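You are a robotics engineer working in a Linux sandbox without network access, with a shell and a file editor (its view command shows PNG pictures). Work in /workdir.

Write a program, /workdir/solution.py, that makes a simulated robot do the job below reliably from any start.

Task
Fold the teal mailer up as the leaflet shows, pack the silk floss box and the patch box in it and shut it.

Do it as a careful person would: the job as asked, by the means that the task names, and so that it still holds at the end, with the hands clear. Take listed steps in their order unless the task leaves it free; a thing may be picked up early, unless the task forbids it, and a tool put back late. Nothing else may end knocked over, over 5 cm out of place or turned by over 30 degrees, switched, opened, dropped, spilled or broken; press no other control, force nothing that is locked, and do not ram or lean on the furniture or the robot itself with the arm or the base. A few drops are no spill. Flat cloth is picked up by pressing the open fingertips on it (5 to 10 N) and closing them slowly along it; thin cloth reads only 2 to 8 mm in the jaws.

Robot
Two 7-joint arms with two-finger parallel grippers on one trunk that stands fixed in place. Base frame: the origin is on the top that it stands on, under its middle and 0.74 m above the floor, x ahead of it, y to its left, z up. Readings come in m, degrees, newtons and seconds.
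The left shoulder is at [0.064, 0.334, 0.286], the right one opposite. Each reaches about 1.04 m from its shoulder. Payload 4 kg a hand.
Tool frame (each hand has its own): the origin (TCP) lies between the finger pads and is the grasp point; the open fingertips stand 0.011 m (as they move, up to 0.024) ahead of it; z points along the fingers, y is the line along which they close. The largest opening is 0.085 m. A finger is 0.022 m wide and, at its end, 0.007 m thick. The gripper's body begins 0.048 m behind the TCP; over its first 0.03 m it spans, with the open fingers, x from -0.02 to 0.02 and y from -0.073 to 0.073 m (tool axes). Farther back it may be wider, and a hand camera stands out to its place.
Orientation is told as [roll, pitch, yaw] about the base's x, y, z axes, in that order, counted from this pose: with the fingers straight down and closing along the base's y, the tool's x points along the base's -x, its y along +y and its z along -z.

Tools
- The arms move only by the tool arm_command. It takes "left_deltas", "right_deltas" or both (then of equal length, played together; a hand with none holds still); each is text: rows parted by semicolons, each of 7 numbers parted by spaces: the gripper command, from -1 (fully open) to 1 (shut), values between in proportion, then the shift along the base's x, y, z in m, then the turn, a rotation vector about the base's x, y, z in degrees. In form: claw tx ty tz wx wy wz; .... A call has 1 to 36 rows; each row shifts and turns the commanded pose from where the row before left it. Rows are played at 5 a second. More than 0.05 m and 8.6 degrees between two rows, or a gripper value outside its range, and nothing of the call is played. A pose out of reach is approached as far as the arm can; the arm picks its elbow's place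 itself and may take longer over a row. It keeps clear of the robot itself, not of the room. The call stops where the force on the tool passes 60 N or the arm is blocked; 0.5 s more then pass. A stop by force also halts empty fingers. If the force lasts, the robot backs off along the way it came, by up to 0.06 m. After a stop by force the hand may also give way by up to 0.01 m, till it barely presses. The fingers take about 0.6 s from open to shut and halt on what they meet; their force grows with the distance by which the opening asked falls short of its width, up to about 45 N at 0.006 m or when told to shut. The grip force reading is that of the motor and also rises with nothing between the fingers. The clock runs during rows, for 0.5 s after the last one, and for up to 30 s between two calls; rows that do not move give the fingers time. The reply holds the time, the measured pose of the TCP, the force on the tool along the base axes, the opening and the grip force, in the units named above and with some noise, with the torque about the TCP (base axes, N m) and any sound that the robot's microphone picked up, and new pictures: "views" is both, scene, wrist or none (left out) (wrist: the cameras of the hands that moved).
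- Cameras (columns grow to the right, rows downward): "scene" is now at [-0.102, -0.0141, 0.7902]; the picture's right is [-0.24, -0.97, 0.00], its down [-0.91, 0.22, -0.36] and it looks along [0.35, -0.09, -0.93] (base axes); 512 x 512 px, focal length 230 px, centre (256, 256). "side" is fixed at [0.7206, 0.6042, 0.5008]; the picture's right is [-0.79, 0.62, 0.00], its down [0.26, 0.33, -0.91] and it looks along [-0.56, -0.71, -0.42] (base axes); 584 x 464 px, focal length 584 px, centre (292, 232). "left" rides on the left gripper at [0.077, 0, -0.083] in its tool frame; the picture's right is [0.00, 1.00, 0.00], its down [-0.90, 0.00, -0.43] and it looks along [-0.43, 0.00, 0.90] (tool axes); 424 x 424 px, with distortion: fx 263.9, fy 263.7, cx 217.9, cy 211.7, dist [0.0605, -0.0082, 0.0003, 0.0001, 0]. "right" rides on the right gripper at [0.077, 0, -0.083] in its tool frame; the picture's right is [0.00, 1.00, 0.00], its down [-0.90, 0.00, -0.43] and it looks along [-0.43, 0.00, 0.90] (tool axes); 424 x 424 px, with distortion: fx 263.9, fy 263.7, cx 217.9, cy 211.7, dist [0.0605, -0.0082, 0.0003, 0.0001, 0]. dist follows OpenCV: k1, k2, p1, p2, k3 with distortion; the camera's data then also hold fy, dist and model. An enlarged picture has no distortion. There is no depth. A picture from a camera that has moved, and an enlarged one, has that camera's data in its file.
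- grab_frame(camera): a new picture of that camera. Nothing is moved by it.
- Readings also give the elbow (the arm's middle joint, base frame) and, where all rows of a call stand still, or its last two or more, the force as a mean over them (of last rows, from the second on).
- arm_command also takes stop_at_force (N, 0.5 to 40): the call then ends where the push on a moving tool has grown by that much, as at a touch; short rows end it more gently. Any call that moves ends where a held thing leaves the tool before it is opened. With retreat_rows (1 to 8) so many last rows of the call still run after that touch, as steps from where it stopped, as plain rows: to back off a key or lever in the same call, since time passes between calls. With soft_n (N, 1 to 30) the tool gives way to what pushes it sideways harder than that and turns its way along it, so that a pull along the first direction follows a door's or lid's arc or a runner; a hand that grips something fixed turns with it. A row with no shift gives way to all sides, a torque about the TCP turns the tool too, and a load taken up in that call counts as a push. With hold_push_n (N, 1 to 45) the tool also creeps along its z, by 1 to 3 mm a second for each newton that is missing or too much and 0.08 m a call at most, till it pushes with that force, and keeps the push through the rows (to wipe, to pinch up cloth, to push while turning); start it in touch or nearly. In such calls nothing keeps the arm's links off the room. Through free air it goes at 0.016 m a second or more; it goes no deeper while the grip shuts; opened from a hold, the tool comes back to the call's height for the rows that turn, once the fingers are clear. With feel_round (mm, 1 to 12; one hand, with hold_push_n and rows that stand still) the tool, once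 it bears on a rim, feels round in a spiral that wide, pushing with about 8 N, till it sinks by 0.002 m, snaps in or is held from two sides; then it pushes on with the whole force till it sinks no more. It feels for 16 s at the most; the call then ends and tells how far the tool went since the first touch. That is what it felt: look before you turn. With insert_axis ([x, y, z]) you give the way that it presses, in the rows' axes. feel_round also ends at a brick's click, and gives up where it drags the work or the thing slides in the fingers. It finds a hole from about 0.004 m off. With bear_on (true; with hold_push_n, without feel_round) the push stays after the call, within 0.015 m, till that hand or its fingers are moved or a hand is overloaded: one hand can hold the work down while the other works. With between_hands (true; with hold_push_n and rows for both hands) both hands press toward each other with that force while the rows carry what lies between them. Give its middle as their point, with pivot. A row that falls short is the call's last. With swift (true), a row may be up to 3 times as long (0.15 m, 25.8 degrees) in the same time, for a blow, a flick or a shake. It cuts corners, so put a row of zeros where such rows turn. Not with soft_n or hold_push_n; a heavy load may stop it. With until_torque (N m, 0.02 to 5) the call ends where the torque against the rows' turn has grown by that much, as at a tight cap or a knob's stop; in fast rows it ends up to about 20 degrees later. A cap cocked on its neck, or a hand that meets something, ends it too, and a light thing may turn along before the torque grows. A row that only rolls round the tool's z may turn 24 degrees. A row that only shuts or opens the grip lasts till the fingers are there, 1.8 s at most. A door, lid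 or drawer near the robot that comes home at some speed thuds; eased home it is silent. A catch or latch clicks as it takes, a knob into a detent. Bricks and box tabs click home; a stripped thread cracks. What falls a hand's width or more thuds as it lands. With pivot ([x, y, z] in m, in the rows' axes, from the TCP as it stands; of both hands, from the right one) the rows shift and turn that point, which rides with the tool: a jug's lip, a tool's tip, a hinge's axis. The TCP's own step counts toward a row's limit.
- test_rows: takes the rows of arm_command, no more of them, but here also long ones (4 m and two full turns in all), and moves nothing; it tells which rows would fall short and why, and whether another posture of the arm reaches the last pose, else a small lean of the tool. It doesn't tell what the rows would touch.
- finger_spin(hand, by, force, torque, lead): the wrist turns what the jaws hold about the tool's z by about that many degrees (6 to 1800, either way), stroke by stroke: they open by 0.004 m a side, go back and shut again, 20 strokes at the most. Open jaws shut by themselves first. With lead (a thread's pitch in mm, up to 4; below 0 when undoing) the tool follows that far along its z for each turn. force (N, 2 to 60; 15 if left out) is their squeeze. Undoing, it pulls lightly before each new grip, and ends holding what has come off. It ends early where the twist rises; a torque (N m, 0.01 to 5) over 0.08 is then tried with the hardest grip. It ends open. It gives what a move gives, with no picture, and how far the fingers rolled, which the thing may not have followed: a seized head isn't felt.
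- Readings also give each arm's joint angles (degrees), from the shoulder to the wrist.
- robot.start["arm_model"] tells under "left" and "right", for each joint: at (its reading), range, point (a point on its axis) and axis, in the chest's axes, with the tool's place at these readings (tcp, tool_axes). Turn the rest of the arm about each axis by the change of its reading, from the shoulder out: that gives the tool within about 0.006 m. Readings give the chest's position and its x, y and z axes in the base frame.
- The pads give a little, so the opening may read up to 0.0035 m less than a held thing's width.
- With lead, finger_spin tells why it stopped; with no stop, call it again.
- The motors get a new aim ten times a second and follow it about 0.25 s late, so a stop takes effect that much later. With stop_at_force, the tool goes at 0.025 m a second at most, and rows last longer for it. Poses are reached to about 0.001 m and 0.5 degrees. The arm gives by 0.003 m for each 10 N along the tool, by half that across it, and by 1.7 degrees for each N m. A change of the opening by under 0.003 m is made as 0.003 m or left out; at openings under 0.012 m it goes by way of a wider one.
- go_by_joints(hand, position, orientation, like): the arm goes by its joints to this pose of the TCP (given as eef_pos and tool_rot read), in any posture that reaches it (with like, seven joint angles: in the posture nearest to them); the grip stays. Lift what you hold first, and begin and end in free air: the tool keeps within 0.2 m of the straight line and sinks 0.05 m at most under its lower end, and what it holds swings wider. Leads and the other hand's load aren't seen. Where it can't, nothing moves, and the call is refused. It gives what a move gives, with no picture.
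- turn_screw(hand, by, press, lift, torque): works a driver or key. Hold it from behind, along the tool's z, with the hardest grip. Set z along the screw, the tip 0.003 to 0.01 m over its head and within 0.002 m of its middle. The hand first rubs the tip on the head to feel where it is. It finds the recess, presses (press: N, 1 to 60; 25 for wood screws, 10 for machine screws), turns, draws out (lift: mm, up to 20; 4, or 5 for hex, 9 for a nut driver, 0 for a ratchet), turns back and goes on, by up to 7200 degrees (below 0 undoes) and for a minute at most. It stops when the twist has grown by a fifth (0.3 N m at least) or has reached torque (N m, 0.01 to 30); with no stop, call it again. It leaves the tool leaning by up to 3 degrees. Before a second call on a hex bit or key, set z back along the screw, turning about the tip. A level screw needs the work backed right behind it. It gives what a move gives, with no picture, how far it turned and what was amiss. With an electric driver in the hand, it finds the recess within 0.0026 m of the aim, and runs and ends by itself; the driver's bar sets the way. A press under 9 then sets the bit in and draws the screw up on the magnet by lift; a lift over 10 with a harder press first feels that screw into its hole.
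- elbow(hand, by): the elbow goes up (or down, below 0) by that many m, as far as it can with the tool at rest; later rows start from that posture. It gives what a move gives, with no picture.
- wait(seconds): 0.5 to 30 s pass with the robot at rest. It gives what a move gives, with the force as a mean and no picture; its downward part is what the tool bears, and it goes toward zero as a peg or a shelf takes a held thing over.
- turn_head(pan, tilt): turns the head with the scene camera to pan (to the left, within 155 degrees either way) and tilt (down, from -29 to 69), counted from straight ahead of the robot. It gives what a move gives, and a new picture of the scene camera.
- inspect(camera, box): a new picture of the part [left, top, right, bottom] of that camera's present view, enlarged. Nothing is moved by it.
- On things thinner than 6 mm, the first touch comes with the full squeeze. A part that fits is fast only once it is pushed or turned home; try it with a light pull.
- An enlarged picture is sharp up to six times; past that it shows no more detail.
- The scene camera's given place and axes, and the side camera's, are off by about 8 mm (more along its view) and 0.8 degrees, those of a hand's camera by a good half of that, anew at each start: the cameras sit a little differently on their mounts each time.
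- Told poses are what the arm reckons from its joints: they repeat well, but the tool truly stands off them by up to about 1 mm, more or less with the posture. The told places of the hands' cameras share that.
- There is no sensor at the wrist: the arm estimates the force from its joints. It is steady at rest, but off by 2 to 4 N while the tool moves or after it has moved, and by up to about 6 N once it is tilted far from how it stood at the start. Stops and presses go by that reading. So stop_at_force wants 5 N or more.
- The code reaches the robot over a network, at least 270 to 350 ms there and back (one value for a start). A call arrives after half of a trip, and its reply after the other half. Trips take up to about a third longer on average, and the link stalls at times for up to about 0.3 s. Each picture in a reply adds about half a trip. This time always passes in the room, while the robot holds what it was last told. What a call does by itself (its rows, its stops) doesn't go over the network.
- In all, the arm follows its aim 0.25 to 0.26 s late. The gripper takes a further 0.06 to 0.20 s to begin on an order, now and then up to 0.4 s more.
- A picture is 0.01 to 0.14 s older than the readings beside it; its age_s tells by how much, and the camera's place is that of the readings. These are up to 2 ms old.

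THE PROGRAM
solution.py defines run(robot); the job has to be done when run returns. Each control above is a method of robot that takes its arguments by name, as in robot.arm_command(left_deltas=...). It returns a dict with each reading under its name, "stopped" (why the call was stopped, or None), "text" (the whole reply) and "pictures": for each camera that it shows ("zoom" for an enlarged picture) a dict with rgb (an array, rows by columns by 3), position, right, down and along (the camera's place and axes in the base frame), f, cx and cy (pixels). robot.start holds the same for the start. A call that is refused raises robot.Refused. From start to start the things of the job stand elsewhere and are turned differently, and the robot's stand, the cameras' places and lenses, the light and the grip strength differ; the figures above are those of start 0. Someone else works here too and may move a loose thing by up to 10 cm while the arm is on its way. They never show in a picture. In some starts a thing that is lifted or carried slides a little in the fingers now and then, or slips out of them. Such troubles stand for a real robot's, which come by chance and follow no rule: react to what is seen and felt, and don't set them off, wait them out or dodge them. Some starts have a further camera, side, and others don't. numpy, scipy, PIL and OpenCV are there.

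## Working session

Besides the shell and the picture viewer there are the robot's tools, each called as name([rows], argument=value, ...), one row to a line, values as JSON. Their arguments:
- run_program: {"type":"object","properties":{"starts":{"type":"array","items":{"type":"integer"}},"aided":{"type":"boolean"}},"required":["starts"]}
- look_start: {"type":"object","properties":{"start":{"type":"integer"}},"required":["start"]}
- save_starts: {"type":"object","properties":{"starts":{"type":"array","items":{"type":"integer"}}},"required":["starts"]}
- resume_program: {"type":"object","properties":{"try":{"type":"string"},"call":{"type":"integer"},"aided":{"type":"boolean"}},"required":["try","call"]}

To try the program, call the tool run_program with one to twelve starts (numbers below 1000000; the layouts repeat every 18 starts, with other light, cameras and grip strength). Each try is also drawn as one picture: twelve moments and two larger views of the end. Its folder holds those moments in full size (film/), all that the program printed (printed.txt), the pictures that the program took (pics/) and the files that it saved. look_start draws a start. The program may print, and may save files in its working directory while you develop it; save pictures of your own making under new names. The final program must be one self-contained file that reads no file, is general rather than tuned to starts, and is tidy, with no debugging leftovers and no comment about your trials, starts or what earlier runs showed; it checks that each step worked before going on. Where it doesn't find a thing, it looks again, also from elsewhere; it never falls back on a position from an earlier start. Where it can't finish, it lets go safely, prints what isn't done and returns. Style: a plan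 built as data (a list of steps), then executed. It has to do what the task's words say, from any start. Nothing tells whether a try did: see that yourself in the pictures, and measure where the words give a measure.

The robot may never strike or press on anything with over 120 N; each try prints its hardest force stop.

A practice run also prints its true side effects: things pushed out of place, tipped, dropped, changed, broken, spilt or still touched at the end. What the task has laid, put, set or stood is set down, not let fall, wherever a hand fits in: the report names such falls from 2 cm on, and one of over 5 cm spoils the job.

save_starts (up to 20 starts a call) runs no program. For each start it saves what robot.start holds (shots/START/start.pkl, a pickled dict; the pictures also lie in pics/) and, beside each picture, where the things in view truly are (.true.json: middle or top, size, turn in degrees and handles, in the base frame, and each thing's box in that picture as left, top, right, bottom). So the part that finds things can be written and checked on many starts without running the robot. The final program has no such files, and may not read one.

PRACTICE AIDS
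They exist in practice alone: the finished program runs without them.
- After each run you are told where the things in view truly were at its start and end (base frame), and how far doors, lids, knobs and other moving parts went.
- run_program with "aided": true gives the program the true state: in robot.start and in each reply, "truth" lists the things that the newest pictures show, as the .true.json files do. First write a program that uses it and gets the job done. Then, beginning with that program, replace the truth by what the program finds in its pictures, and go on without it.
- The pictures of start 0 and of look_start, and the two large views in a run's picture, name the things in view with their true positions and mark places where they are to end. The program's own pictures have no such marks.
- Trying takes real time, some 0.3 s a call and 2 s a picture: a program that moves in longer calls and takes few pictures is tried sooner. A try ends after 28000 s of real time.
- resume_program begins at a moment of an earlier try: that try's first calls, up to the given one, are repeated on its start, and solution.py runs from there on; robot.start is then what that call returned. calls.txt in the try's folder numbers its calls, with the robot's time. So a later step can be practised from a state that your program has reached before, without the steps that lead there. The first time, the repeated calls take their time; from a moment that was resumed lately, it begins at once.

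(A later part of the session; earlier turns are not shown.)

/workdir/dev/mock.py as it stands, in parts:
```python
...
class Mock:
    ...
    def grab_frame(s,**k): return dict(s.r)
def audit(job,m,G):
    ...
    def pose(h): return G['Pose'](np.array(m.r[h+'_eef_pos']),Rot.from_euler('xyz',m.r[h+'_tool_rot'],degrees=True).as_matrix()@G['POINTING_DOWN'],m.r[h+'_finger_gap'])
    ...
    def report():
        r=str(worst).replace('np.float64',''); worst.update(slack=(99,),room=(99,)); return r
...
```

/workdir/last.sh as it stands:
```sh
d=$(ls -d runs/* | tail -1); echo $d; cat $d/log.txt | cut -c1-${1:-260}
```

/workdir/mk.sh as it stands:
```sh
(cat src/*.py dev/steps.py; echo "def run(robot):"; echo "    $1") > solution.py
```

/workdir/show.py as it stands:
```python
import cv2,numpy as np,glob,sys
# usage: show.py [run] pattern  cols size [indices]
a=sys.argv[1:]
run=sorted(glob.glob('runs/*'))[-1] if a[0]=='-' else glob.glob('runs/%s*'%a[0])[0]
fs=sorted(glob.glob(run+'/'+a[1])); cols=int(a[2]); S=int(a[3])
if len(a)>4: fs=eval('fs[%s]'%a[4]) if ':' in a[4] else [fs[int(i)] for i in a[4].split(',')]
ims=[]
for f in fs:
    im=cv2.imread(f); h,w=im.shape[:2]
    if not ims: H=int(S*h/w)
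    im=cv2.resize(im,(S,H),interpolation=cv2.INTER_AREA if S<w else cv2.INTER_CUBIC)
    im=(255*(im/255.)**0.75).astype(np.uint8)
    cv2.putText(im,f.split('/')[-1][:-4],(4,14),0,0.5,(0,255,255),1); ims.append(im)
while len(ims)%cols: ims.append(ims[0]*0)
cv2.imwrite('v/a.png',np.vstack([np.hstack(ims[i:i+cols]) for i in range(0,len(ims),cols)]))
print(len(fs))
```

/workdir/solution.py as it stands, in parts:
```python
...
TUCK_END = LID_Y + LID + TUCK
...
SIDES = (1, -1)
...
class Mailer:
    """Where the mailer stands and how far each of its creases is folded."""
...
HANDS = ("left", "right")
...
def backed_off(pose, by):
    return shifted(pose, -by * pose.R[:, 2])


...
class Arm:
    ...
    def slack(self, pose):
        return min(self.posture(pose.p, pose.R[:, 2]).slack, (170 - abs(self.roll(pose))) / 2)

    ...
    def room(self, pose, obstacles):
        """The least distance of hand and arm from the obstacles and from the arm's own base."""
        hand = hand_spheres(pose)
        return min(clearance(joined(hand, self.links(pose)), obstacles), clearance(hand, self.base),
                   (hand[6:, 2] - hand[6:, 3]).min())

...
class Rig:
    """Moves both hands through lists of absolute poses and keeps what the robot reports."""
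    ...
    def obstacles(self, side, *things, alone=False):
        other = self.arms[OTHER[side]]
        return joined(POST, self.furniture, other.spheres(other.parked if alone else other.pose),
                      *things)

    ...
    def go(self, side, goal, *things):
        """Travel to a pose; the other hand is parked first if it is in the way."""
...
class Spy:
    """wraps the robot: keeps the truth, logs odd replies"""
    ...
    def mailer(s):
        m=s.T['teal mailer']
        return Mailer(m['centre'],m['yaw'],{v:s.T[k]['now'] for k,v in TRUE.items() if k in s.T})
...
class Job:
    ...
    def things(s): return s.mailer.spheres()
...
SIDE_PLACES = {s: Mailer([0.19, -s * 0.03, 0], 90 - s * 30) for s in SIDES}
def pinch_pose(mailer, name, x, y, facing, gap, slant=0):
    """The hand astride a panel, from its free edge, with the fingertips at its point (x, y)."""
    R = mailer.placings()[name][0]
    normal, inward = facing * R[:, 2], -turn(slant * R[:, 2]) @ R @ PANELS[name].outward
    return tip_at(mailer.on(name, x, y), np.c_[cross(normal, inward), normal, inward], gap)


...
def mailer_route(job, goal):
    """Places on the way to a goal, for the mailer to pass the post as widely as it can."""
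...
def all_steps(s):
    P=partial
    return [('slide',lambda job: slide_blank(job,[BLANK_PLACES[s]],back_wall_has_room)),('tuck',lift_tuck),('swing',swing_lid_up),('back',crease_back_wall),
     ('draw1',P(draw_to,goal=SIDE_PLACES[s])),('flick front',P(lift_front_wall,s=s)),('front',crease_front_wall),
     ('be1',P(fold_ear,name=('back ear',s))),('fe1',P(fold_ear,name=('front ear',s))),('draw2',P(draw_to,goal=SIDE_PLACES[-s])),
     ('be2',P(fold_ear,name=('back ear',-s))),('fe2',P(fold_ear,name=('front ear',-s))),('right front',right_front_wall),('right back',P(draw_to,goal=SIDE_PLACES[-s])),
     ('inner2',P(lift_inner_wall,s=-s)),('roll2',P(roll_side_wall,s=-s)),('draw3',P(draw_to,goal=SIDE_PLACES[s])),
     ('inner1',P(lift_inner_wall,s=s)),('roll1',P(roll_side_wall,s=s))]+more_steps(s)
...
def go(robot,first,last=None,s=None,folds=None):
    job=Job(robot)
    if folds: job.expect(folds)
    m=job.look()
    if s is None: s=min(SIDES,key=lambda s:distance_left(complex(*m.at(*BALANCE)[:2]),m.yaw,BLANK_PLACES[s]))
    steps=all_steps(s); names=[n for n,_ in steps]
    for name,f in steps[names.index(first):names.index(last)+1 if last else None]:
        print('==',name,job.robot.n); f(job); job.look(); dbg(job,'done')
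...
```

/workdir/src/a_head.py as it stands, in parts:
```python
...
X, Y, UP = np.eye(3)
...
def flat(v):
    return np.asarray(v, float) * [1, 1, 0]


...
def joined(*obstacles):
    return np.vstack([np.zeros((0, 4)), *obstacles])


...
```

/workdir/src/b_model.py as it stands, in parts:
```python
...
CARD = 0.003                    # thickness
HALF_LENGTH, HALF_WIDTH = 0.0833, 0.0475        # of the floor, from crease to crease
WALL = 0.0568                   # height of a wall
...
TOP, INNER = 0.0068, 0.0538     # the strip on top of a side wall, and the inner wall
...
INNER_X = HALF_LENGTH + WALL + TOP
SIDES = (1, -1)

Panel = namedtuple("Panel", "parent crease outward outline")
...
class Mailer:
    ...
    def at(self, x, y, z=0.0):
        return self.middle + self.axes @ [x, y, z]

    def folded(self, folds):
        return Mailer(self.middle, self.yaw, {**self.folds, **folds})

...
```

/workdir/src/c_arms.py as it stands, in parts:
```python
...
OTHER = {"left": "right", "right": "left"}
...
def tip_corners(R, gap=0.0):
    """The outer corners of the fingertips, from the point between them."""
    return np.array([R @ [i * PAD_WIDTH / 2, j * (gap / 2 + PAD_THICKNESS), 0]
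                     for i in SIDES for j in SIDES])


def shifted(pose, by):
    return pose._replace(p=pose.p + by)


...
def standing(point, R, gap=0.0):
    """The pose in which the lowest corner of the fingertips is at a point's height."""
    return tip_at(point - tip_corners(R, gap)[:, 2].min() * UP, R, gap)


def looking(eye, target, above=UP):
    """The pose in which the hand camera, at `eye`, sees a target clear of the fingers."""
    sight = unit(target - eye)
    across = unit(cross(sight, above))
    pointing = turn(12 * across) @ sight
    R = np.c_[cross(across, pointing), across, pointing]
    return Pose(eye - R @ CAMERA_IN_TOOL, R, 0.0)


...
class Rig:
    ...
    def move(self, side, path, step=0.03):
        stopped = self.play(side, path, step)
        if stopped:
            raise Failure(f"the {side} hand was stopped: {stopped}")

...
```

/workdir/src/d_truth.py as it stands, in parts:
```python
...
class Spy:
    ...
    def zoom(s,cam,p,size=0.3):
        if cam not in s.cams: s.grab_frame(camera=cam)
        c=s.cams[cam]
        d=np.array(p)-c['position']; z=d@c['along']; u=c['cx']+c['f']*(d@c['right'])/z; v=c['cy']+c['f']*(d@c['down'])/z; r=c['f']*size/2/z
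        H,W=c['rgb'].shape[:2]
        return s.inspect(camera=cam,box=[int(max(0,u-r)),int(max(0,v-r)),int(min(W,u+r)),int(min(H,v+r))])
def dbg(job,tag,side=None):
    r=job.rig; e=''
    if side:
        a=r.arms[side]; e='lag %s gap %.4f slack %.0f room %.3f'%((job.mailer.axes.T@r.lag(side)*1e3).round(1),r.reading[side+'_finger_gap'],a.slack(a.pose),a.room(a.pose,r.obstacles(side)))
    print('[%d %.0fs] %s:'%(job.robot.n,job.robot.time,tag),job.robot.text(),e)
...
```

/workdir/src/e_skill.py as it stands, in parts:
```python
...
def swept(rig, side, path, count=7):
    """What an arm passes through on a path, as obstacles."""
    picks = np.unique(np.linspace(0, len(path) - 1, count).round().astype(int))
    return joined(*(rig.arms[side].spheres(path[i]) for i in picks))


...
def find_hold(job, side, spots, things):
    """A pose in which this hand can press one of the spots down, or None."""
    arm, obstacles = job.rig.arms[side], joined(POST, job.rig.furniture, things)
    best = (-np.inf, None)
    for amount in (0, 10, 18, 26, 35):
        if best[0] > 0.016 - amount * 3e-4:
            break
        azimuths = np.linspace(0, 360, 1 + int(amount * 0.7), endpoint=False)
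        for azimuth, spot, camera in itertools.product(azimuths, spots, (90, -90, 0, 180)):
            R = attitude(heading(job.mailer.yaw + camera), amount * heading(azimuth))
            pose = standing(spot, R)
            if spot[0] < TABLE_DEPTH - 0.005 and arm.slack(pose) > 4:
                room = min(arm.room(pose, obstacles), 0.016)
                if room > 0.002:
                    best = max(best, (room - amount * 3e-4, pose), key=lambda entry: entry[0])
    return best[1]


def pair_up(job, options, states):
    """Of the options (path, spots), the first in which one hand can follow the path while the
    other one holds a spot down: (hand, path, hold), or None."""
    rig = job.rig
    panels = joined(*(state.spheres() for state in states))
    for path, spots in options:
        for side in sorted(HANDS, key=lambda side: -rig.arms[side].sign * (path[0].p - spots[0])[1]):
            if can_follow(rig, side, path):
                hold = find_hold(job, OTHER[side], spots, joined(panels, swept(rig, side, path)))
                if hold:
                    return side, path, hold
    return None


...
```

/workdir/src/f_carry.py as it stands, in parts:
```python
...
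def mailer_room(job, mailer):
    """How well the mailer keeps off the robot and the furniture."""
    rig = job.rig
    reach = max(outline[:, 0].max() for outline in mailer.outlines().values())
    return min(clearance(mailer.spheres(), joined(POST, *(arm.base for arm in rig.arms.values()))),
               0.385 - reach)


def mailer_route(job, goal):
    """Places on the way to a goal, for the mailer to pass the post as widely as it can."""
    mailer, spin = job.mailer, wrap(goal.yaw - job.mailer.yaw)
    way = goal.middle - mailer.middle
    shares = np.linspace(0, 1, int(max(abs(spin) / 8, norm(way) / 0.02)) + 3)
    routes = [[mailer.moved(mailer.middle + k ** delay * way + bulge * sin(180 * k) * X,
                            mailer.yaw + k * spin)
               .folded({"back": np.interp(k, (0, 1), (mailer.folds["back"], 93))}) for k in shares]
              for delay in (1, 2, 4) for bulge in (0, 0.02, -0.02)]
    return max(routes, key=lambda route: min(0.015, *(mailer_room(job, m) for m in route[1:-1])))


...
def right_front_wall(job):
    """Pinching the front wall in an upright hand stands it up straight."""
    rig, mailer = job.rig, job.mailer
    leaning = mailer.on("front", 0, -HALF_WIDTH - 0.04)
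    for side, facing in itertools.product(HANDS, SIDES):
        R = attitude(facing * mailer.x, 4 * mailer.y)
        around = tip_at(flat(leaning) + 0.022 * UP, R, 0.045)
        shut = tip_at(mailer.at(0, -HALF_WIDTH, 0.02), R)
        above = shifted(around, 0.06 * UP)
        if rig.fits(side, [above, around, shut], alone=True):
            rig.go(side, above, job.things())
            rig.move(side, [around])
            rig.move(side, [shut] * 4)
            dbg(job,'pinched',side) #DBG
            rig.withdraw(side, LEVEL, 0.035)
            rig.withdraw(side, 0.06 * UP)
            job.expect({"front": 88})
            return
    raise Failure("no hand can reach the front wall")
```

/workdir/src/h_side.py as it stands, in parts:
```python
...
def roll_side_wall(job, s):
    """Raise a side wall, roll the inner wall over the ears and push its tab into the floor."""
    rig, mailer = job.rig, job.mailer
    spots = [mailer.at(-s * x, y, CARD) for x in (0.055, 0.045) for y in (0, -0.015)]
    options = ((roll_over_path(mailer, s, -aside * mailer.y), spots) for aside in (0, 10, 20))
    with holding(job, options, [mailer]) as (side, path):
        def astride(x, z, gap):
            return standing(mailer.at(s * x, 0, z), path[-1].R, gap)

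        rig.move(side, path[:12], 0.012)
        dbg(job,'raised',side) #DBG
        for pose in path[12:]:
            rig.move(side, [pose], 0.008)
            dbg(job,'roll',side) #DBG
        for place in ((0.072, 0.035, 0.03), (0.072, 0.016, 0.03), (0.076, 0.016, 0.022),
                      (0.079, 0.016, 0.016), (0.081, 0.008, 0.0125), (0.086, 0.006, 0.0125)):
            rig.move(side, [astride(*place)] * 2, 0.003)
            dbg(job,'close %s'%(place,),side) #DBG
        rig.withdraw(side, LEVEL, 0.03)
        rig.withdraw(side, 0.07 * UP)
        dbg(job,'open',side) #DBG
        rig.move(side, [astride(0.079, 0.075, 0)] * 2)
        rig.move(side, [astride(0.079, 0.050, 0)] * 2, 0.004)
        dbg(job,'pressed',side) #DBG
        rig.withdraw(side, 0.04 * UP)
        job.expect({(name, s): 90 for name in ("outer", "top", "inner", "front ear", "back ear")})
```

```bash
cd /workdir; cat > dev/dry.py <<'E'
import sys,time; sys.path.insert(0,'.'); sys.path.insert(0,'dev')
import solution as S, builtins
from solution import *
print=S.print=builtins.print
from mock import Mock,audit
Mock.wait=lambda s,seconds: dict(s.r)
class Dry(Job):
    def __init__(s,n,mailer=None):
        s.m=Mock(n); s.robot=Spy(s.m); s.rig=Rig(s.robot); s.boxes={}; s.mailer=mailer or s.robot.mailer(); s.report=audit(s,s.m,vars(S))
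    def look(s):
        rig=s.rig
        for side in sorted(HANDS,key=lambda side:-rig.arms[side].pose.p[2]): rig.go(side,rig.arms[side].watching,s.things())
        return s.mailer
S.dbg=lambda *a:None
def dry(first,last,s,mailer=None,n=9):
    job=Dry(n,mailer); job.look()
    steps=all_steps(s); names=[n for n,_ in steps]
    for name,f in steps[names.index(first):names.index(last)+1 if last else None]:
        t=time.time(); f(job); job.look(); print('==',name,'%.1fs'%(time.time()-t),job.report())
    return job
E
cat > dev/w.py <<'E'
from dry import *
job=Dry(9,Mailer([0.169,0.131,0],-145,dict(back=87,tuck=25))); rig=job.rig
route=mailer_route(job,SIDE_PLACES[-1])
for slant,side,facing in itertools.product((0,12,-12,24,-24),HANDS,SIDES):
    a=rig.arms[side]
    path = [pinch_pose(mailer, "tuck", 0, TUCK_END - 0.025, facing, 0,slant) for mailer in route]
    path=[backed_off(pinch_pose(route[0], "tuck", 0, TUCK_END - 0.025, facing, 0.05,slant),0.05)]+path
    print(slant,side,facing,[int(a.slack(p)) for p in path][:9],[int(1000*a.room(p,rig.obstacles(side,alone=True))) for p in path][:9])
E
python3 dev/w.py
```

```text
0 left 1 [3, 0, 0, 0, -1, 0, 0, 0, -4] [103, 112, 107, 104, 96, 89, 86, 86, 89]
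0 left -1 [3, 0, 0, 0, -1, 0, 0, 1, 2] [103, 111, 107, 104, 103, 104, 108, 114, 112]
0 right 1 [20, 21, 24, 27, 30, 28, 28, 27, 27] [1, 18, 12, 8, 8, 12, 20, 31, 47]
0 right -1 [28, 36, 34, 32, 30, 28, 28, 27, 27] [1, 18, 12, 8, 8, 12, 20, 31, 47]
12 left 1 [5, 0, 0, 1, 2, 0, -3, -3, -1] [102, 111, 105, 100, 97, 97, 99, 105, 113]
12 left -1 [5, 0, 0, 1, 2, 3, 5, 8, 10] [102, 111, 111, 113, 116, 122, 122, 117, 113]
12 right 1 [16, 18, 21, 23, 23, 24, 25, 26, 28] [12, 25, 30, 37, 47, 59, 74, 81, 91]
12 right -1 [16, 25, 24, 23, 23, 24, 25, 26, 28] [12, 25, 30, 37, 47, 59, 74, 91, 111]
-12 left 1 [7, 2, 0, 0, -2, -3, -4, -4, -4] [85, 92, 86, 84, 86, 90, 84, 77, 73]
-12 left -1 [7, 2, 0, 0, -2, -3, -4, -4, -4] [110, 107, 105, 104, 98, 93, 91, 91, 94]
-12 right 1 [25, 26, 29, 31, 34, 32, 30, 28, 26] [38, 46, 31, 17, 5, -4, -9, -10, -5]
-12 right -1 [39, 47, 42, 39, 35, 32, 30, 28, 26] [38, 46, 31, 17, 5, -4, -9, -10, -5]
24 left 1 [3, 1, 0, -2, -4, -4, -2, -1, 0] [109, 107, 105, 106, 108, 114, 121, 118, 113]
24 left -1 [7, 2, 3, 5, 7, 10, 12, 15, 19] [109, 119, 123, 128, 133, 130, 123, 118, 113]
24 right 1 [3, 13, 13, 15, 16, 19, 21, 24, 27] [62, 62, 74, 81, 84, 89, 97, 109, 113]
24 right -1 [3, 13, 13, 15, 16, 19, 21, 24, 27] [62, 62, 74, 87, 102, 118, 123, 118, 113]
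-24 left 1 [12, 6, 4, 1, -1, -3, -6, -8, -9] [38, 47, 61, 63, 64, 70, 78, 75, 70]
-24 left -1 [0, -1, 0, 0, -1, -3, -6, -8, -9] [38, 47, 61, 78, 96, 92, 82, 75, 70]
-24 right 1 [32, 33, 35, 37, 39, 34, 30, 27, 24] [1, 17, 14, 13, 15, 19, 1, -15, -28]
-24 right -1 [47, 43, 44, 42, 39, 34, 30, 27, 24] [1, 17, 14, 13, 15, 19, 1, -15, -28]
```

```bash
cd /workdir; cat > dev/w.py <<'E'
from dry import *
import glob
d=pickle.load(open(sorted(glob.glob('runs/059*/look*.pkl'))[0],'rb'))
print(d['true'])
m=Mailer(*d['true'])
dry('draw1','roll1',-1,m)
E
python3 dev/w.py 2>&1 | cut -c1-400; ls runs/059*/ runs/059*/pics
```

```text
(array([0.169, 0.131, 0.   ]), -145.0, {'floor': 0.0, 'front': 0.1, 'back': 87.3, 'lid': 1.1, 'tuck': 25.4, ('front ear', 1): 0.0, ('back ear', 1): -11.0, ('wing', 1): 0.3, ('outer', 1): 0.0, ('top', 1): 0.0, ('inner', 1): 0.0, ('front ear', -1): 0.7, ('back ear', -1): -11.0, ('wing', -1): 0.5, ('outer', -1): -0.0, ('top', -1): 1.3, ('inner', -1): 0.0})
Traceback (most recent call last):
  File "/workdir/dev/w.py", line 6, in <module>
    dry('draw1','roll1',-1,m)
    ~~~^^^^^^^^^^^^^^^^^^^^^^
  File "/workdir/dev/dry.py", line 19, in dry
    t=time.time(); f(job); job.look(); print('==',name,'%.1fs'%(time.time()-t),job.report())
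                   ~^^^^^
  File "/workdir/solution.py", line 1061, in draw_to
    raise Failure("no hand can draw the mailer to its place")
solution.Failure: no hand can draw the mailer to its place
runs/059_start9/:
calls.txt
film
film.png
log.txt
look000.pkl
pics
printed.txt
solution.py

runs/059_start9/pics:
105_zoom.json
105_zoom.png
106_left.json
106_left.png
107_right.json
107_right.png
108_scene.json
108_scene.png
109_zoom.json
109_zoom.png
110_zoom.json
110_zoom.png
111_zoom.json
111_zoom.png
```

```bash
cd /workdir; sed -n 30,55p src/f_carry.py; cat > dev/w.py <<'E'
from dry import *
import glob
d=pickle.load(open(sorted(glob.glob('runs/059*/look*.pkl'))[0],'rb'))
job=Dry(9,Mailer(*d['true'])); rig=job.rig
route=mailer_route(job,SIDE_PLACES[-1])
for slant,side,facing in itertools.product((0,12,24),HANDS,SIDES):
    a=rig.arms[side]
    path = [pinch_pose(mailer, "tuck", 0, TUCK_END - 0.025, facing, 0,slant) for mailer in route]
    path=[backed_off(pinch_pose(route[0], "tuck", 0, TUCK_END - 0.025, facing, 0.05,slant),0.05)]+path
    print(slant,side,facing,[int(a.slack(p)) for p in path][:9],[int(1000*a.room(p,rig.obstacles(side,alone=True))) for p in path][:9])
print([round(mailer_room(job,m),3) for m in route])
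E
python3 dev/w.py
```

```text
    return max(routes, key=lambda route: min(0.015, *(mailer_room(job, m) for m in route[1:-1])))


def draw_to(job, goal):
    """Take the standing lid by its tuck flap and slide the mailer to a place."""
    rig, route = job.rig, mailer_route(job, goal)
    busy = sorted(HANDS, key=lambda side: norm(rig.arms[side].pose.p - job.mailer.middle))
    for slant, side, facing in itertools.product((0, 12, -12, 24, -24), busy, SIDES):
        grip = partial(pinch_pose, name="tuck", x=0, y=TUCK_END - 0.025, facing=facing, slant=slant)
        path = [grip(mailer, gap=0) for mailer in route]
        before, after = (grip(mailer, gap=0.05) for mailer in (route[0], route[-1]))
        above = backed_off(before, 0.05)
        if can_follow(rig, side, [above] + path):
            print('draw',side,slant,round(min(mailer_room(job,m) for m in route),3)) #DBG
            rig.make_room(side, path, job.things())
            rig.go(side, above, job.things())
            rig.move(side, [before, path[0], path[0], path[0]])
            rig.move(side, path, 0.015)
            rig.withdraw(side, after.p - path[-1].p, after.gap)
            rig.withdraw(side, -0.05 * after.R[:, 2])
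            job.mailer = route[-1]
            return
    raise Failure("no hand can draw the mailer to its place")


def right_front_wall(job):
0 left 1 [0, -1, -2, -3, -3, -3, -2, -4, 0] [95, 102, 97, 93, 82, 73, 66, 62, 63]
0 left -1 [0, -1, -2, -3, -3, -3, -2, -1, 0] [95, 102, 97, 93, 90, 88, 88, 92, 98]
0 right 1 [21, 21, 24, 27, 27, 25, 24, 23, 23] [-12, 5, -1, -5, -7, -5, 0, 11, 25]
0 right -1 [26, 34, 31, 29, 27, 25, 24, 23, 23] [-12, 5, -1, -5, -7, -5, 0, 11, 25]
12 left 1 [2, -1, -1, 0, 0, -4, -2, 0, 2] [94, 102, 96, 89, 84, 81, 80, 83, 90]
12 left -1 [2, -1, -1, 0, 0, 1, 3, 5, 7] [94, 102, 102, 102, 104, 107, 112, 119, 122]
12 right 1 [14, 18, 21, 21, 20, 20, 21, 22, 23] [0, 13, 18, 26, 35, 46, 55, 59, 66]
12 right -1 [14, 23, 22, 21, 20, 20, 21, 22, 23] [0, 13, 18, 26, 35, 46, 59, 74, 92]
24 left 1 [1, -1, -3, -4, -3, -1, 0, 1, 2] [99, 98, 96, 95, 96, 99, 104, 110, 111]
24 left -1 [5, 0, 2, 3, 5, 7, 10, 12, 15] [102, 110, 115, 120, 124, 129, 130, 126, 123]
24 right 1 [0, 11, 11, 12, 14, 15, 18, 21, 24] [52, 52, 65, 70, 71, 74, 80, 89, 93]
24 right -1 [0, 11, 11, 12, 14, 15, 18, 21, 24] [52, 52, 65, 78, 92, 107, 115, 118, 123]
[np.float64(0.028), np.float64(0.021), np.float64(0.02), np.float64(0.017), np.float64(0.02), np.float64(0.029), np.float64(0.03), np.float64(0.03), np.float64(0.031), np.float64(0.034), np.float64(0.038), np.float64(0.044), np.float64(0.051), np.float64(0.059)]
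```

```bash
cd /workdir; python3 - <<'E'
s=open('src/f_carry.py').read()
s=s.replace("""               .folded({"back": np.interp(k, (0, 1), (mailer.folds["back"], 93))}) for k in shares]
""","""               .folded({"back": np.interp(k, (0, 1), (mailer.folds["back"], 93)), "tuck": 8})
               for k in shares]
""").replace("grip(mailer, gap=0.05)","grip(mailer, gap=0.06)").replace("job.mailer = route[-1]",'job.mailer = route[-1].folded({"tuck": 18})')
open('src/f_carry.py','w').write(s)
E
sh mk.sh "go(robot,'draw1',s=-1)"; cat > dev/w.py <<'E'
from dry import *
import glob
d=pickle.load(open(sorted(glob.glob('runs/059*/look*.pkl'))[0],'rb'))
dry('draw1','roll1',-1,Mailer(*d['true']))
E
python3 dev/w.py 2>&1 | cut -c1-300
```

```text
draw left 0 0.017
== draw1 0.4s {'slack': ((11.3), 'left', 4, (0.144, 0.089, 0.198)), 'room': (0.082, 'right', 1, (0.441, 0.063, 0.297))}
hold left [-0.023   0.015   0.0083] [-0.31 -0.48 -0.82] [-0.5  0.8 -0.3] work [-0.035  -0.1265  0.0319] [-0.2   0.35 -0.91]
== flick front 7.7s {'slack': ((7.3), 'left', 8, (0.204, 0.034, 0.088)), 'room': (-0.003, 'right', 14, (0.279, 0.029, 0.063))}
hold right [-0.085   0.026   0.0077] [-0.41  0.14 -0.9 ] [-0.8 -0.5  0.3] work [-0.035  -0.1223  0.0461] [-0.43 -0.25 -0.87]
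== front 28.7s {'slack': ((5.1), 'right', 29, (0.22, -0.06, 0.061)), 'room': (0.007, 'left', 24, (0.232, 0.014, 0.033))}
hold left [ 0.06   -0.      0.0081] [-0.35 -0.27 -0.9 ] [ 0.8  0.4 -0.4] work [-0.1225  0.1078  0.0741] [-0.61  0.35 -0.71]
== be1 0.7s {'slack': ((4.5), 'left', 33, (0.168, 0.089, 0.021)), 'room': (0.015, 'right', 36, (0.199, -0.028, 0.04))}
hold left [ 0.06   -0.015   0.0043] [ 0.12  0.12 -0.98] [-0.5  0.9  0. ] work [-0.1319 -0.0825  0.0666] [ 0.  0. -1.]
== fe1 0.8s {'slack': ((5.2), 'left', 45, (0.17, 0.087, 0.019)), 'room': (0.004, 'right', 48, (0.24, -0.005, 0.043))}
draw left 0 0.039
== draw2 0.3s {'slack': ((23.2), 'left', 55, (0.199, 0.1, 0.287)), 'room': (0.057, 'left', 56, (0.113, -0.014, 0.189))}
hold right [-0.06   -0.      0.0046] [-0.27  0.14 -0.95] [-0.5 -0.9  0. ] work [0.1225 0.1078 0.0741] [-0.61 -0.35 -0.71]
== be2 1.0s {'slack': ((6.4), 'right', 63, (0.167, -0.085, 0.019)), 'room': (0.005, 'left', 66, (0.199, 0.028, 0.04))}
hold right [-0.06   -0.015   0.0043] [ 0.12 -0.12 -0.98] [-0.5 -0.9  0. ] work [ 0.1301 -0.0925  0.0586] [ 0.  0. -1.]
== fe2 2.1s {'slack': ((5.2), 'right', 75, (0.17, -0.087, 0.019)), 'room': (0.01, 'left', 78, (0.246, 0.004, 0.047))}
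== right front 0.1s {'slack': ((14.4), 'left', 87, (0.23, -0.053, 0.044)), 'room': (0.074, 'left', 86, (0.239, -0.058, 0.044))}
draw right 0 0.039
== right back 0.1s {'slack': ((23.2), 'right', 91, (0.199, -0.1, 0.287)), 'room': (0.057, 'right', 92, (0.113, 0.014, 0.189))}
hold right [ 0.12   -0.022   0.0071] [-0.42  0.39 -0.82] [-0.5 -0.8 -0.1] work [ 0.2237 -0.022   0.03  ] [ 0.  0. -1.]
== inner2 1.5s {'slack': ((3.2), 'left', 101, (0.321, 0.153, 0.024)), 'room': (0.013, 'left', 103, (0.304, 0.124, 0.023))}
hold right [-0.045  -0.015   0.0051] [-0.17  0.   -0.98] [ 0.9 -0.5 -0.2] work [ 0.2196 -0.      0.0433] [-0.25 -0.43 -0.87]
== roll2 1.1s {'slack': ((7.0), 'left', 125, (0.233, 0.045, 0.031)), 'room': (-0.008, 'left', 121, (0.226, 0.032, 0.04))}
draw right 0 0.059
== draw3 0.3s {'slack': ((26.0), 'right', 134, (0.22, -0.104, 0.282)), 'room': (0.083, 'right', 137, (0.165, 0.016, 0.192))}
hold left [-0.12   -0.022   0.0071] [-0.42 -0.39 -0.82] [-0.5  0.8 -0.1] work [-0.2237 -0.022   0.03  ] [ 0.  0. -1.]
== inner1 0.9s {'slack': ((3.2), 'right', 144, (0.321, -0.153, 0.024)), 'room': (0.013, 'right', 146, (0.304, -0.124, 0.023))}
Traceback (most recent call last):
  File "/workdir/dev/w.py", line 4, in <module>
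    dry('draw1','roll1',-1,Mailer(*d['true']))
    ~~~^^^^^^^^^^^^^^^^^^^^^^^^^^^^^^^^^^^^^^^
  File "/workdir/dev/dry.py", line 19, in dry
    t=time.time(); f(job); job.look(); print('==',name,'%.1fs'%(time.time()-t),job.report())
                   ~^^^^^
  File "/workdir/solution.py", line 1200, in roll_side_wall
    with holding(job, options, [mailer]) as (side, path):
         ~~~~~~~^^^^^^^^^^^^^^^^^^^^^^^^
  File "/workdir/solution.py", line 844, in holding
    raise Failure("the hands cannot both reach the mailer")
solution.Failure: the hands cannot both reach the mailer
```

```bash
cd /workdir; python3 - <<'E'
s=open('src/c_arms.py').read()
s=s.replace('''def looking(''','''def poking(point, R):
    """The pose in which the lowest edge or corner of the shut fingertips is on a point."""
    corners = tip_corners(R)
    weights = np.exp(-corners[:, 2] / 0.001)
    return standing(point - flat(weights @ corners) / weights.sum(), R)


def looking(''')
open('src/c_arms.py','w').write(s)
s=open('src/e_skill.py').read()
s=s.replace("pose = standing(spot, R)","pose = poking(spot, R)")
s=s.replace("""                hold = find_hold(job, OTHER[side], spots, joined(panels, swept(rig, side, path)))
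""","""                higher = panels[panels[:, 2] > spots[0][2] + 0.002]
                hold = find_hold(job, OTHER[side], spots, joined(higher, swept(rig, side, path)))
""")
open('src/e_skill.py','w').write(s)
s=open('src/b_model.py').read()
s=s.replace("SIDES = (1, -1)\n","RIM_X, RIM_Z = HALF_LENGTH - TOP / 2, WALL + CARD       # the top of a finished side wall\nSIDES = (1, -1)\n")
open('src/b_model.py','w').write(s)
s=open('src/h_side.py').read()
s=s.replace("""    spots = [mailer.at(-s * x, y, CARD) for x in (0.055, 0.045) for y in (0, -0.015)]
""","""    spots = [mailer.at(-s * x, y, CARD) for x in (0.055, 0.045) for y in (0, -0.015)]
    if mailer.folds["outer", -s] > 80:
        spots = [mailer.at(-s * RIM_X, y, RIM_Z) for y in (0, -0.015)]
""")
open('src/h_side.py','w').write(s)
E
sh mk.sh "go(robot,'draw1',s=-1)"; python3 dev/w.py 2>&1 | cut -c1-200 | tail -4
```

```text
hold left [-0.1203 -0.0183  0.007 ] [-0.24 -0.37 -0.9 ] [-0.5  0.8 -0.2] work [-0.2237 -0.022   0.03  ] [ 0.  0. -1.]
== inner1 0.6s {'slack': ((3.2), 'right', 142, (0.321, -0.153, 0.024)), 'room': (0.008, 'right', 144, (0.304, -0.124, 0.023))}
hold left [ 0.0814 -0.0051  0.0649] [-0.41 -0.14 -0.9 ] [ 0.8  0.5 -0.4] work [-0.2196 -0.      0.0433] [-0.25  0.43 -0.87]
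== roll1 0.4s {'slack': ((7.0), 'right', 166, (0.233, -0.044, 0.031)), 'room': (0.032, 'right', 161, (0.226, -0.032, 0.059))}
```

resume_program(try="057_start9", call=80, aided=true)

```text
start 9: the program crashed; ended at 348 s after 63 calls; force stops 1, the hardest at 84 N; side effects: gift mailer is still touched; gift mailer left front ear is still touched; picture: runs/060_start9/film.png
truly, at the start (base frame, m): teal mailer middle [0.107, 0.148, 0.002], turned -175.0 degrees; silk floss box middle [0.166, -0.272, 0.008], turned -117.0 degrees; teal mailer inside top [0.107, 0.144, 0.003], turned -175.0 degrees; patch box middle [0.184, 0.39, 0.008], turned -107.0 degrees; teal mailer left inner wall middle [0.281, 0.162, 0.002], turned to -0.0 degrees (shut 90.0, open 0.0); teal mailer left wall top middle [0.25, 0.159, 0.002], turned to -0.0 degrees (shut 90.0, open 0.0); teal mailer left back ear middle [0.213, 0.082, 0.002], turned to 0.0 degrees (shut 90.0, open 0.0); teal mailer left outer wall middle [0.219, 0.157, 0.002], turned to -0.0 degrees (shut 90.0, open 0.0); teal mailer left lid wing middle [0.211, 0.006, 0.002], turned to 0.0 degrees (shut 90.0, open 0.0); teal mailer left front ear middle [0.201, 0.23, 0.002], turned to -0.0 degrees (shut 90.0, open 0.0); teal mailer back wall middle [0.113, 0.072, 0.002], turned to -0.0 degrees (shut 90.0, open 0.0)
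truly, at the end (base frame, m): teal mailer middle [0.217, 0.047, 0.002], turned 118.0 degrees; silk floss box middle [0.166, -0.272, 0.008], turned -117.0 degrees; teal mailer inside top [0.214, 0.045, 0.003], turned 118.0 degrees; patch box middle [0.184, 0.39, 0.008], turned -107.0 degrees; teal mailer left front ear middle [0.33, -0.006, 0.002], turned to -0.4 degrees (shut 90.0, open 0.0); teal mailer right outer wall middle [0.164, 0.146, 0.002], turned to 0.6 degrees (shut 90.0, open 0.0); teal mailer right front ear middle [0.235, 0.171, 0.002], turned to 0.5 degrees (shut 90.0, open 0.0); teal mailer front wall middle [0.284, 0.083, 0.002], turned to -0.5 degrees (shut 90.0, open 0.0); teal mailer left outer wall middle [0.27, -0.051, 0.002], turned to -0.0 degrees (shut 90.0, open 0.0); teal mailer left wall top middle [0.285, -0.079, 0.002], turned to 0.8 degrees (shut 90.0, open 0.0); teal mailer right back ear middle [0.119, 0.108, 0.027], turned to -10.9 degrees (shut 90.0, open 0.0); teal mailer right wall top middle [0.149, 0.174, 0.002], turned to -0.1 degrees (shut 90.0, open 0.0); teal mailer back wall middle [0.17, 0.022, 0.029], turned to 77.4 degrees (shut 90.0, open 0.0); teal mailer left inner wall middle [0.3, -0.107, 0.002], turned to -0.0 degrees (shut 90.0, open 0.0); teal mailer right inner wall middle [0.134, 0.201, 0.003], turned to -0.0 degrees (shut 90.0, open 0.0); teal mailer right lid wing middle [0.112, 0.096, 0.102], turned to 0.3 degrees (shut 90.0, open 0.0)
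truly, parts that move: teal mailer left inner wall turns from 90 (shut) to 0 (open) degrees: -0 at the start, -0 to -0 on the way, -0 at the end; teal mailer left wall top turns from 90 (shut) to 0 (open) degrees: -0 at the start, -0 to 1.3 on the way, 0.8 at the end; teal mailer left back ear turns from 90 (shut) to 0 (open) degrees: 0 at the start, -11 to 160.5 on the way, 82.7 at the end; teal mailer left outer wall turns from 90 (shut) to 0 (open) degrees: -0 at the start, -0 to 0.4 on the way, -0 at the end; teal mailer left lid wing turns from 90 (shut) to 0 (open) degrees: 0 at the start, 0 to 0.5 on the way, 0.4 at the end; teal mailer left front ear turns from 90 (shut) to 0 (open) degrees: -0 at the start, -0.4 to 0.7 on the way, -0.4 at the end; teal mailer back wall turns from 90 (shut) to 0 (open) degrees: -0 at the start, -0 to 92.7 on the way, 77.4 at the end; teal mailer tuck flap turns from 90 (shut) to 0 (open) degrees: 25.4 at the start, 10.7 to 25.4 on the way, 23 at the end
Traceback (most recent call last):
  File "solution.py", line 1252, in run
    go(robot,'draw1',s=-1)
    ~~^^^^^^^^^^^^^^^^^^^^
  File "solution.py", line 1250, in go
    print('==',name,job.robot.n); f(job); job.look(); dbg(job,'done')
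                                  ~^^^^^
  File "solution.py", line 1159, in fold_ear
    job.rig.move(side, path[:10], 0.015)
    ~~~~~~~~~~~~^^^^^^^^^^^^^^^^^^^^^^^^
  File "solution.py", line 439, in move
    raise Failure(f"the {side} hand was stopped: {stopped}")
<run_path>.Failure: the right hand was stopped: stopped in row 3 (right hand): the force on the tool passed its limit at 84 N (the readings are from after the stop); the commanded pose is now the measured one
```

```bash
cd /workdir; sh last.sh 260
```

```text
runs/060_start9
== draw1 6
draw left 0 0.017
[15 202s] done: back=79? tuck=23 be+=-11 be-=-11 | [0.222, 0.049, 0.002] 120  
== flick front 15
hold left [-0.0327  0.0031  0.0092] [-0.18 -0.55 -0.82] [-0.5  0.8 -0.4] work [-0.035  -0.1265  0.0319] [-0.2   0.35 -0.91]
[21 223s] edge err -0.0034: back=79 tuck=23? be+=-11 be-=-11 | [0.219, 0.047, 0.002] 119  lag [-2.1 -6.5  2.2] gap 0.0000 slack 20 room 0.010
[23 228s] worked: back=79 tuck=23? be+=-11 be-=-11 | [0.216, 0.046, 0.002] 118  lag [-0.9 -0.3  0.4] gap 0.0000 slack 46 room 0.013
[29 242s] done: back=79? tuck=23 be+=-11 be-=-11 | [0.217, 0.047, 0.002] 118  
== front 29
hold right [-0.0815  0.0282  0.0078] [-0.41  0.14 -0.9 ] [-0.8 -0.5  0.3] work [-0.035  -0.1265  0.046 ] [-0.44 -0.23 -0.87]
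[35 269s] peak: back=79 tuck=23? be+=-11 be-=-11 | [0.217, 0.047, 0.002] 118  lag [ 0.2 -0.  -0.1] gap 0.0000 slack 30 room 0.002
[36 290s] held: back=79 tuck=23? be+=-11 be-=-11 | [0.217, 0.047, 0.002] 118  lag [-0.  -0.4  0.1] gap 0.0000 slack 30 room 0.002
[38 294s] worked: back=79 tuck=23 be+=-11 be-=-11 | [0.217, 0.047, 0.002] 118  lag [-0.4 -0.6  0.4] gap 0.0000 slack 39 room 0.056
[44 304s] done: back=79? tuck=23 be+=-11 be-=-11 | [0.217, 0.047, 0.002] 118  
== be1 44
hold left [ 0.067  -0.011   0.0058] [-0.41 -0.14 -0.9 ] [-0.5  0.9  0.1] work [-0.1225  0.1078  0.0741] [-0.6   0.37 -0.71]
[50 321s] peak: back=78 tuck=23? be+=-11 be-=160 | [0.217, 0.047, 0.002] 118  lag [ 0.2 -0.3  0.4] gap 0.0000 slack 36 room 0.023
[52 327s] worked: back=77 tuck=23? be+=-11 be-=83 | [0.217, 0.047, 0.002] 118  lag [-0.1 -0.3  0.2] gap 0.0000 slack 38 room 0.077
[58 334s] done: back=77? tuck=23 be+=-11 be-=83 | [0.217, 0.047, 0.002] 118  
== fe1 58
hold left [ 0.0611 -0.0253  0.0051] [ 0.12  0.12 -0.98] [0.9 0.5 0.2] work [-0.1239 -0.0855 -0.0082] [ 0.  0. -1.]
   ! 63 ['stops so far: 1, the hardest at 84 N', 'stopped in row 3 (right hand): the force on the tool passed its limit at 84 N (the readings are from after the stop); the commanded pose is now the measured one']
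```

```bash
cd /workdir; python3 - <<'E'
s=open('src/f_carry.py').read()
s=s.replace("""            rig.move(side, path, 0.015)
""","""            dbg(job,'pinched',side) #DBG
            rig.move(side, [shifted(pose, 0.005 * UP) for pose in path] + path[-1:], 0.015)
            dbg(job,'drawn',side) #DBG
""")
open('src/f_carry.py','w').write(s)
s=open('src/d_truth.py').read()
s=s.replace("""    r=job.rig; e=''
""","""    r=job.rig; e=''
    if side and job.peek: job.robot.zoom('scene',job.mailer.at(0,0.03,0.04),job.peek)
""").replace("s.k=0\n","s.k=0; s.peek=0.4; s.robot.grab_frame(camera='scene')\n")
open('src/d_truth.py','w').write(s)
E
sh mk.sh "go(robot,'draw1','flick front',s=-1)"
```

```text
(no output)
```

resume_program(try="057_start9", call=80, aided=true)

```text
start 9: the program ran to its end; ended at 248 s after 34 calls; force stops 0; side effects: none; picture: runs/061_start9/film.png
truly, at the start (base frame, m): teal mailer middle [0.107, 0.148, 0.002], turned -175.0 degrees; silk floss box middle [0.166, -0.272, 0.008], turned -117.0 degrees; teal mailer inside top [0.107, 0.144, 0.003], turned -175.0 degrees; patch box middle [0.184, 0.39, 0.008], turned -107.0 degrees; teal mailer left inner wall middle [0.281, 0.162, 0.002], turned to -0.0 degrees (shut 90.0, open 0.0); teal mailer left wall top middle [0.25, 0.159, 0.002], turned to -0.0 degrees (shut 90.0, open 0.0); teal mailer left back ear middle [0.213, 0.082, 0.002], turned to 0.0 degrees (shut 90.0, open 0.0); teal mailer left outer wall middle [0.219, 0.157, 0.002], turned to -0.0 degrees (shut 90.0, open 0.0); teal mailer left lid wing middle [0.211, 0.006, 0.002], turned to 0.0 degrees (shut 90.0, open 0.0); teal mailer left front ear middle [0.201, 0.23, 0.002], turned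 to -0.0 degrees (shut 90.0, open 0.0); teal mailer back wall middle [0.113, 0.072, 0.002], turned to -0.0 degrees (shut 90.0, open 0.0)
truly, at the end (base frame, m): teal mailer middle [0.212, 0.045, 0.002], turned 118.0 degrees; silk floss box middle [0.166, -0.272, 0.008], turned -117.0 degrees; teal mailer inside top [0.209, 0.043, 0.003], turned 118.0 degrees; patch box middle [0.184, 0.39, 0.008], turned -107.0 degrees; teal mailer tuck flap middle [0.154, 0.013, 0.173], turned to 22.0 degrees (shut 90.0, open 0.0); teal mailer left lid wing middle [0.2, -0.067, 0.103], turned to 0.4 degrees (shut 90.0, open 0.0); teal mailer right lid wing middle [0.112, 0.095, 0.103], turned to 0.3 degrees (shut 90.0, open 0.0); teal mailer lid middle [0.156, 0.014, 0.103], turned to 0.1 degrees (shut 90.0, open 0.0); teal mailer left back ear middle [0.211, -0.07, 0.028], turned to -11.0 degrees (shut 90.0, open 0.0); teal mailer right front ear middle [0.23, 0.168, 0.002], turned to 0.5 degrees (shut 90.0, open 0.0); teal mailer left inner wall middle [0.296, -0.109, 0.003], turned to 0.0 degrees (shut 90.0, open 0.0); teal mailer left wall top middle [0.281, -0.082, 0.002], turned to 0.9 degrees (shut 90.0, open 0.0); teal mailer front wall middle [0.279, 0.081, 0.002], turned to 0.1 degrees (shut 90.0, open 0.0); teal mailer right outer wall middle [0.159, 0.143, 0.002], turned to 0.4 degrees (shut 90.0, open 0.0); teal mailer right back ear middle [0.116, 0.106, 0.028], turned to -11.0 degrees (shut 90.0, open 0.0); teal mailer right wall top middle [0.144, 0.171, 0.002], turned to -0.0 degrees (shut 90.0, open 0.0)
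truly, parts that move: teal mailer left inner wall turns from 90 (shut) to 0 (open) degrees: -0 at the start, -0 to -0 on the way, 0 at the end; teal mailer left wall top turns from 90 (shut) to 0 (open) degrees: -0 at the start, -0 to 1.3 on the way, 0.9 at the end; teal mailer left back ear turns from 90 (shut) to 0 (open) degrees: 0 at the start, -11 to 0 on the way, -11 at the end; teal mailer left outer wall turns from 90 (shut) to 0 (open) degrees: -0 at the start, -0 to 0.5 on the way, 0.4 at the end; teal mailer left lid wing turns from 90 (shut) to 0 (open) degrees: 0 at the start, 0 to 0.5 on the way, 0.4 at the end; teal mailer left front ear turns from 90 (shut) to 0 (open) degrees: -0 at the start, -0 to 0.7 on the way, 0.7 at the end; teal mailer back wall turns from 90 (shut) to 0 (open) degrees: -0 at the start, -0 to 87.3 on the way, 80.6 at the end; teal mailer tuck flap turns from 90 (shut) to 0 (open) degrees: 25.4 at the start, 10.7 to 25.4 on the way, 22 at the end
```

```bash
cd /workdir; sh last.sh 260; python3 show.py - 'pics/*zoom.png' 4 400
```

```text
runs/061_start9
== draw1 7
draw left 0 0.017
[10 192s] pinched: back=86 tuck=11 be+=-11 be-=-11 | [0.167, 0.133, 0.002] -145  lag [0.2 1.1 1.1] gap 0.0027 slack 15 room 0.150
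[12 197s] drawn: back=81 tuck=22 be+=-11 be-=-11 | [0.218, 0.047, 0.002] 120  lag [0.1 0.1 0. ] gap 0.0027 slack 27 room 0.109
[18 204s] done: back=81? tuck=22 be+=-11 be-=-11 | [0.218, 0.047, 0.002] 120  
== flick front 18
hold left [-0.0327  0.0031  0.0092] [-0.18 -0.55 -0.82] [-0.5  0.8 -0.4] work [-0.035  -0.1265  0.0319] [-0.2   0.35 -0.91]
[25 227s] edge err -0.0038: back=81 tuck=22? be+=-11 be-=-11 | [0.215, 0.045, 0.002] 119  lag [-2.6 -6.1  1.6] gap 0.0000 slack 20 room 0.010
[28 232s] worked: back=81 tuck=22? be+=-11 be-=-11 | [0.212, 0.044, 0.002] 118  lag [-0.5  0.1  1. ] gap 0.0000 slack 45 room 0.013
[34 246s] done: back=81? tuck=22 be+=-11 be-=-11 | [0.212, 0.045, 0.002] 118  
14
```

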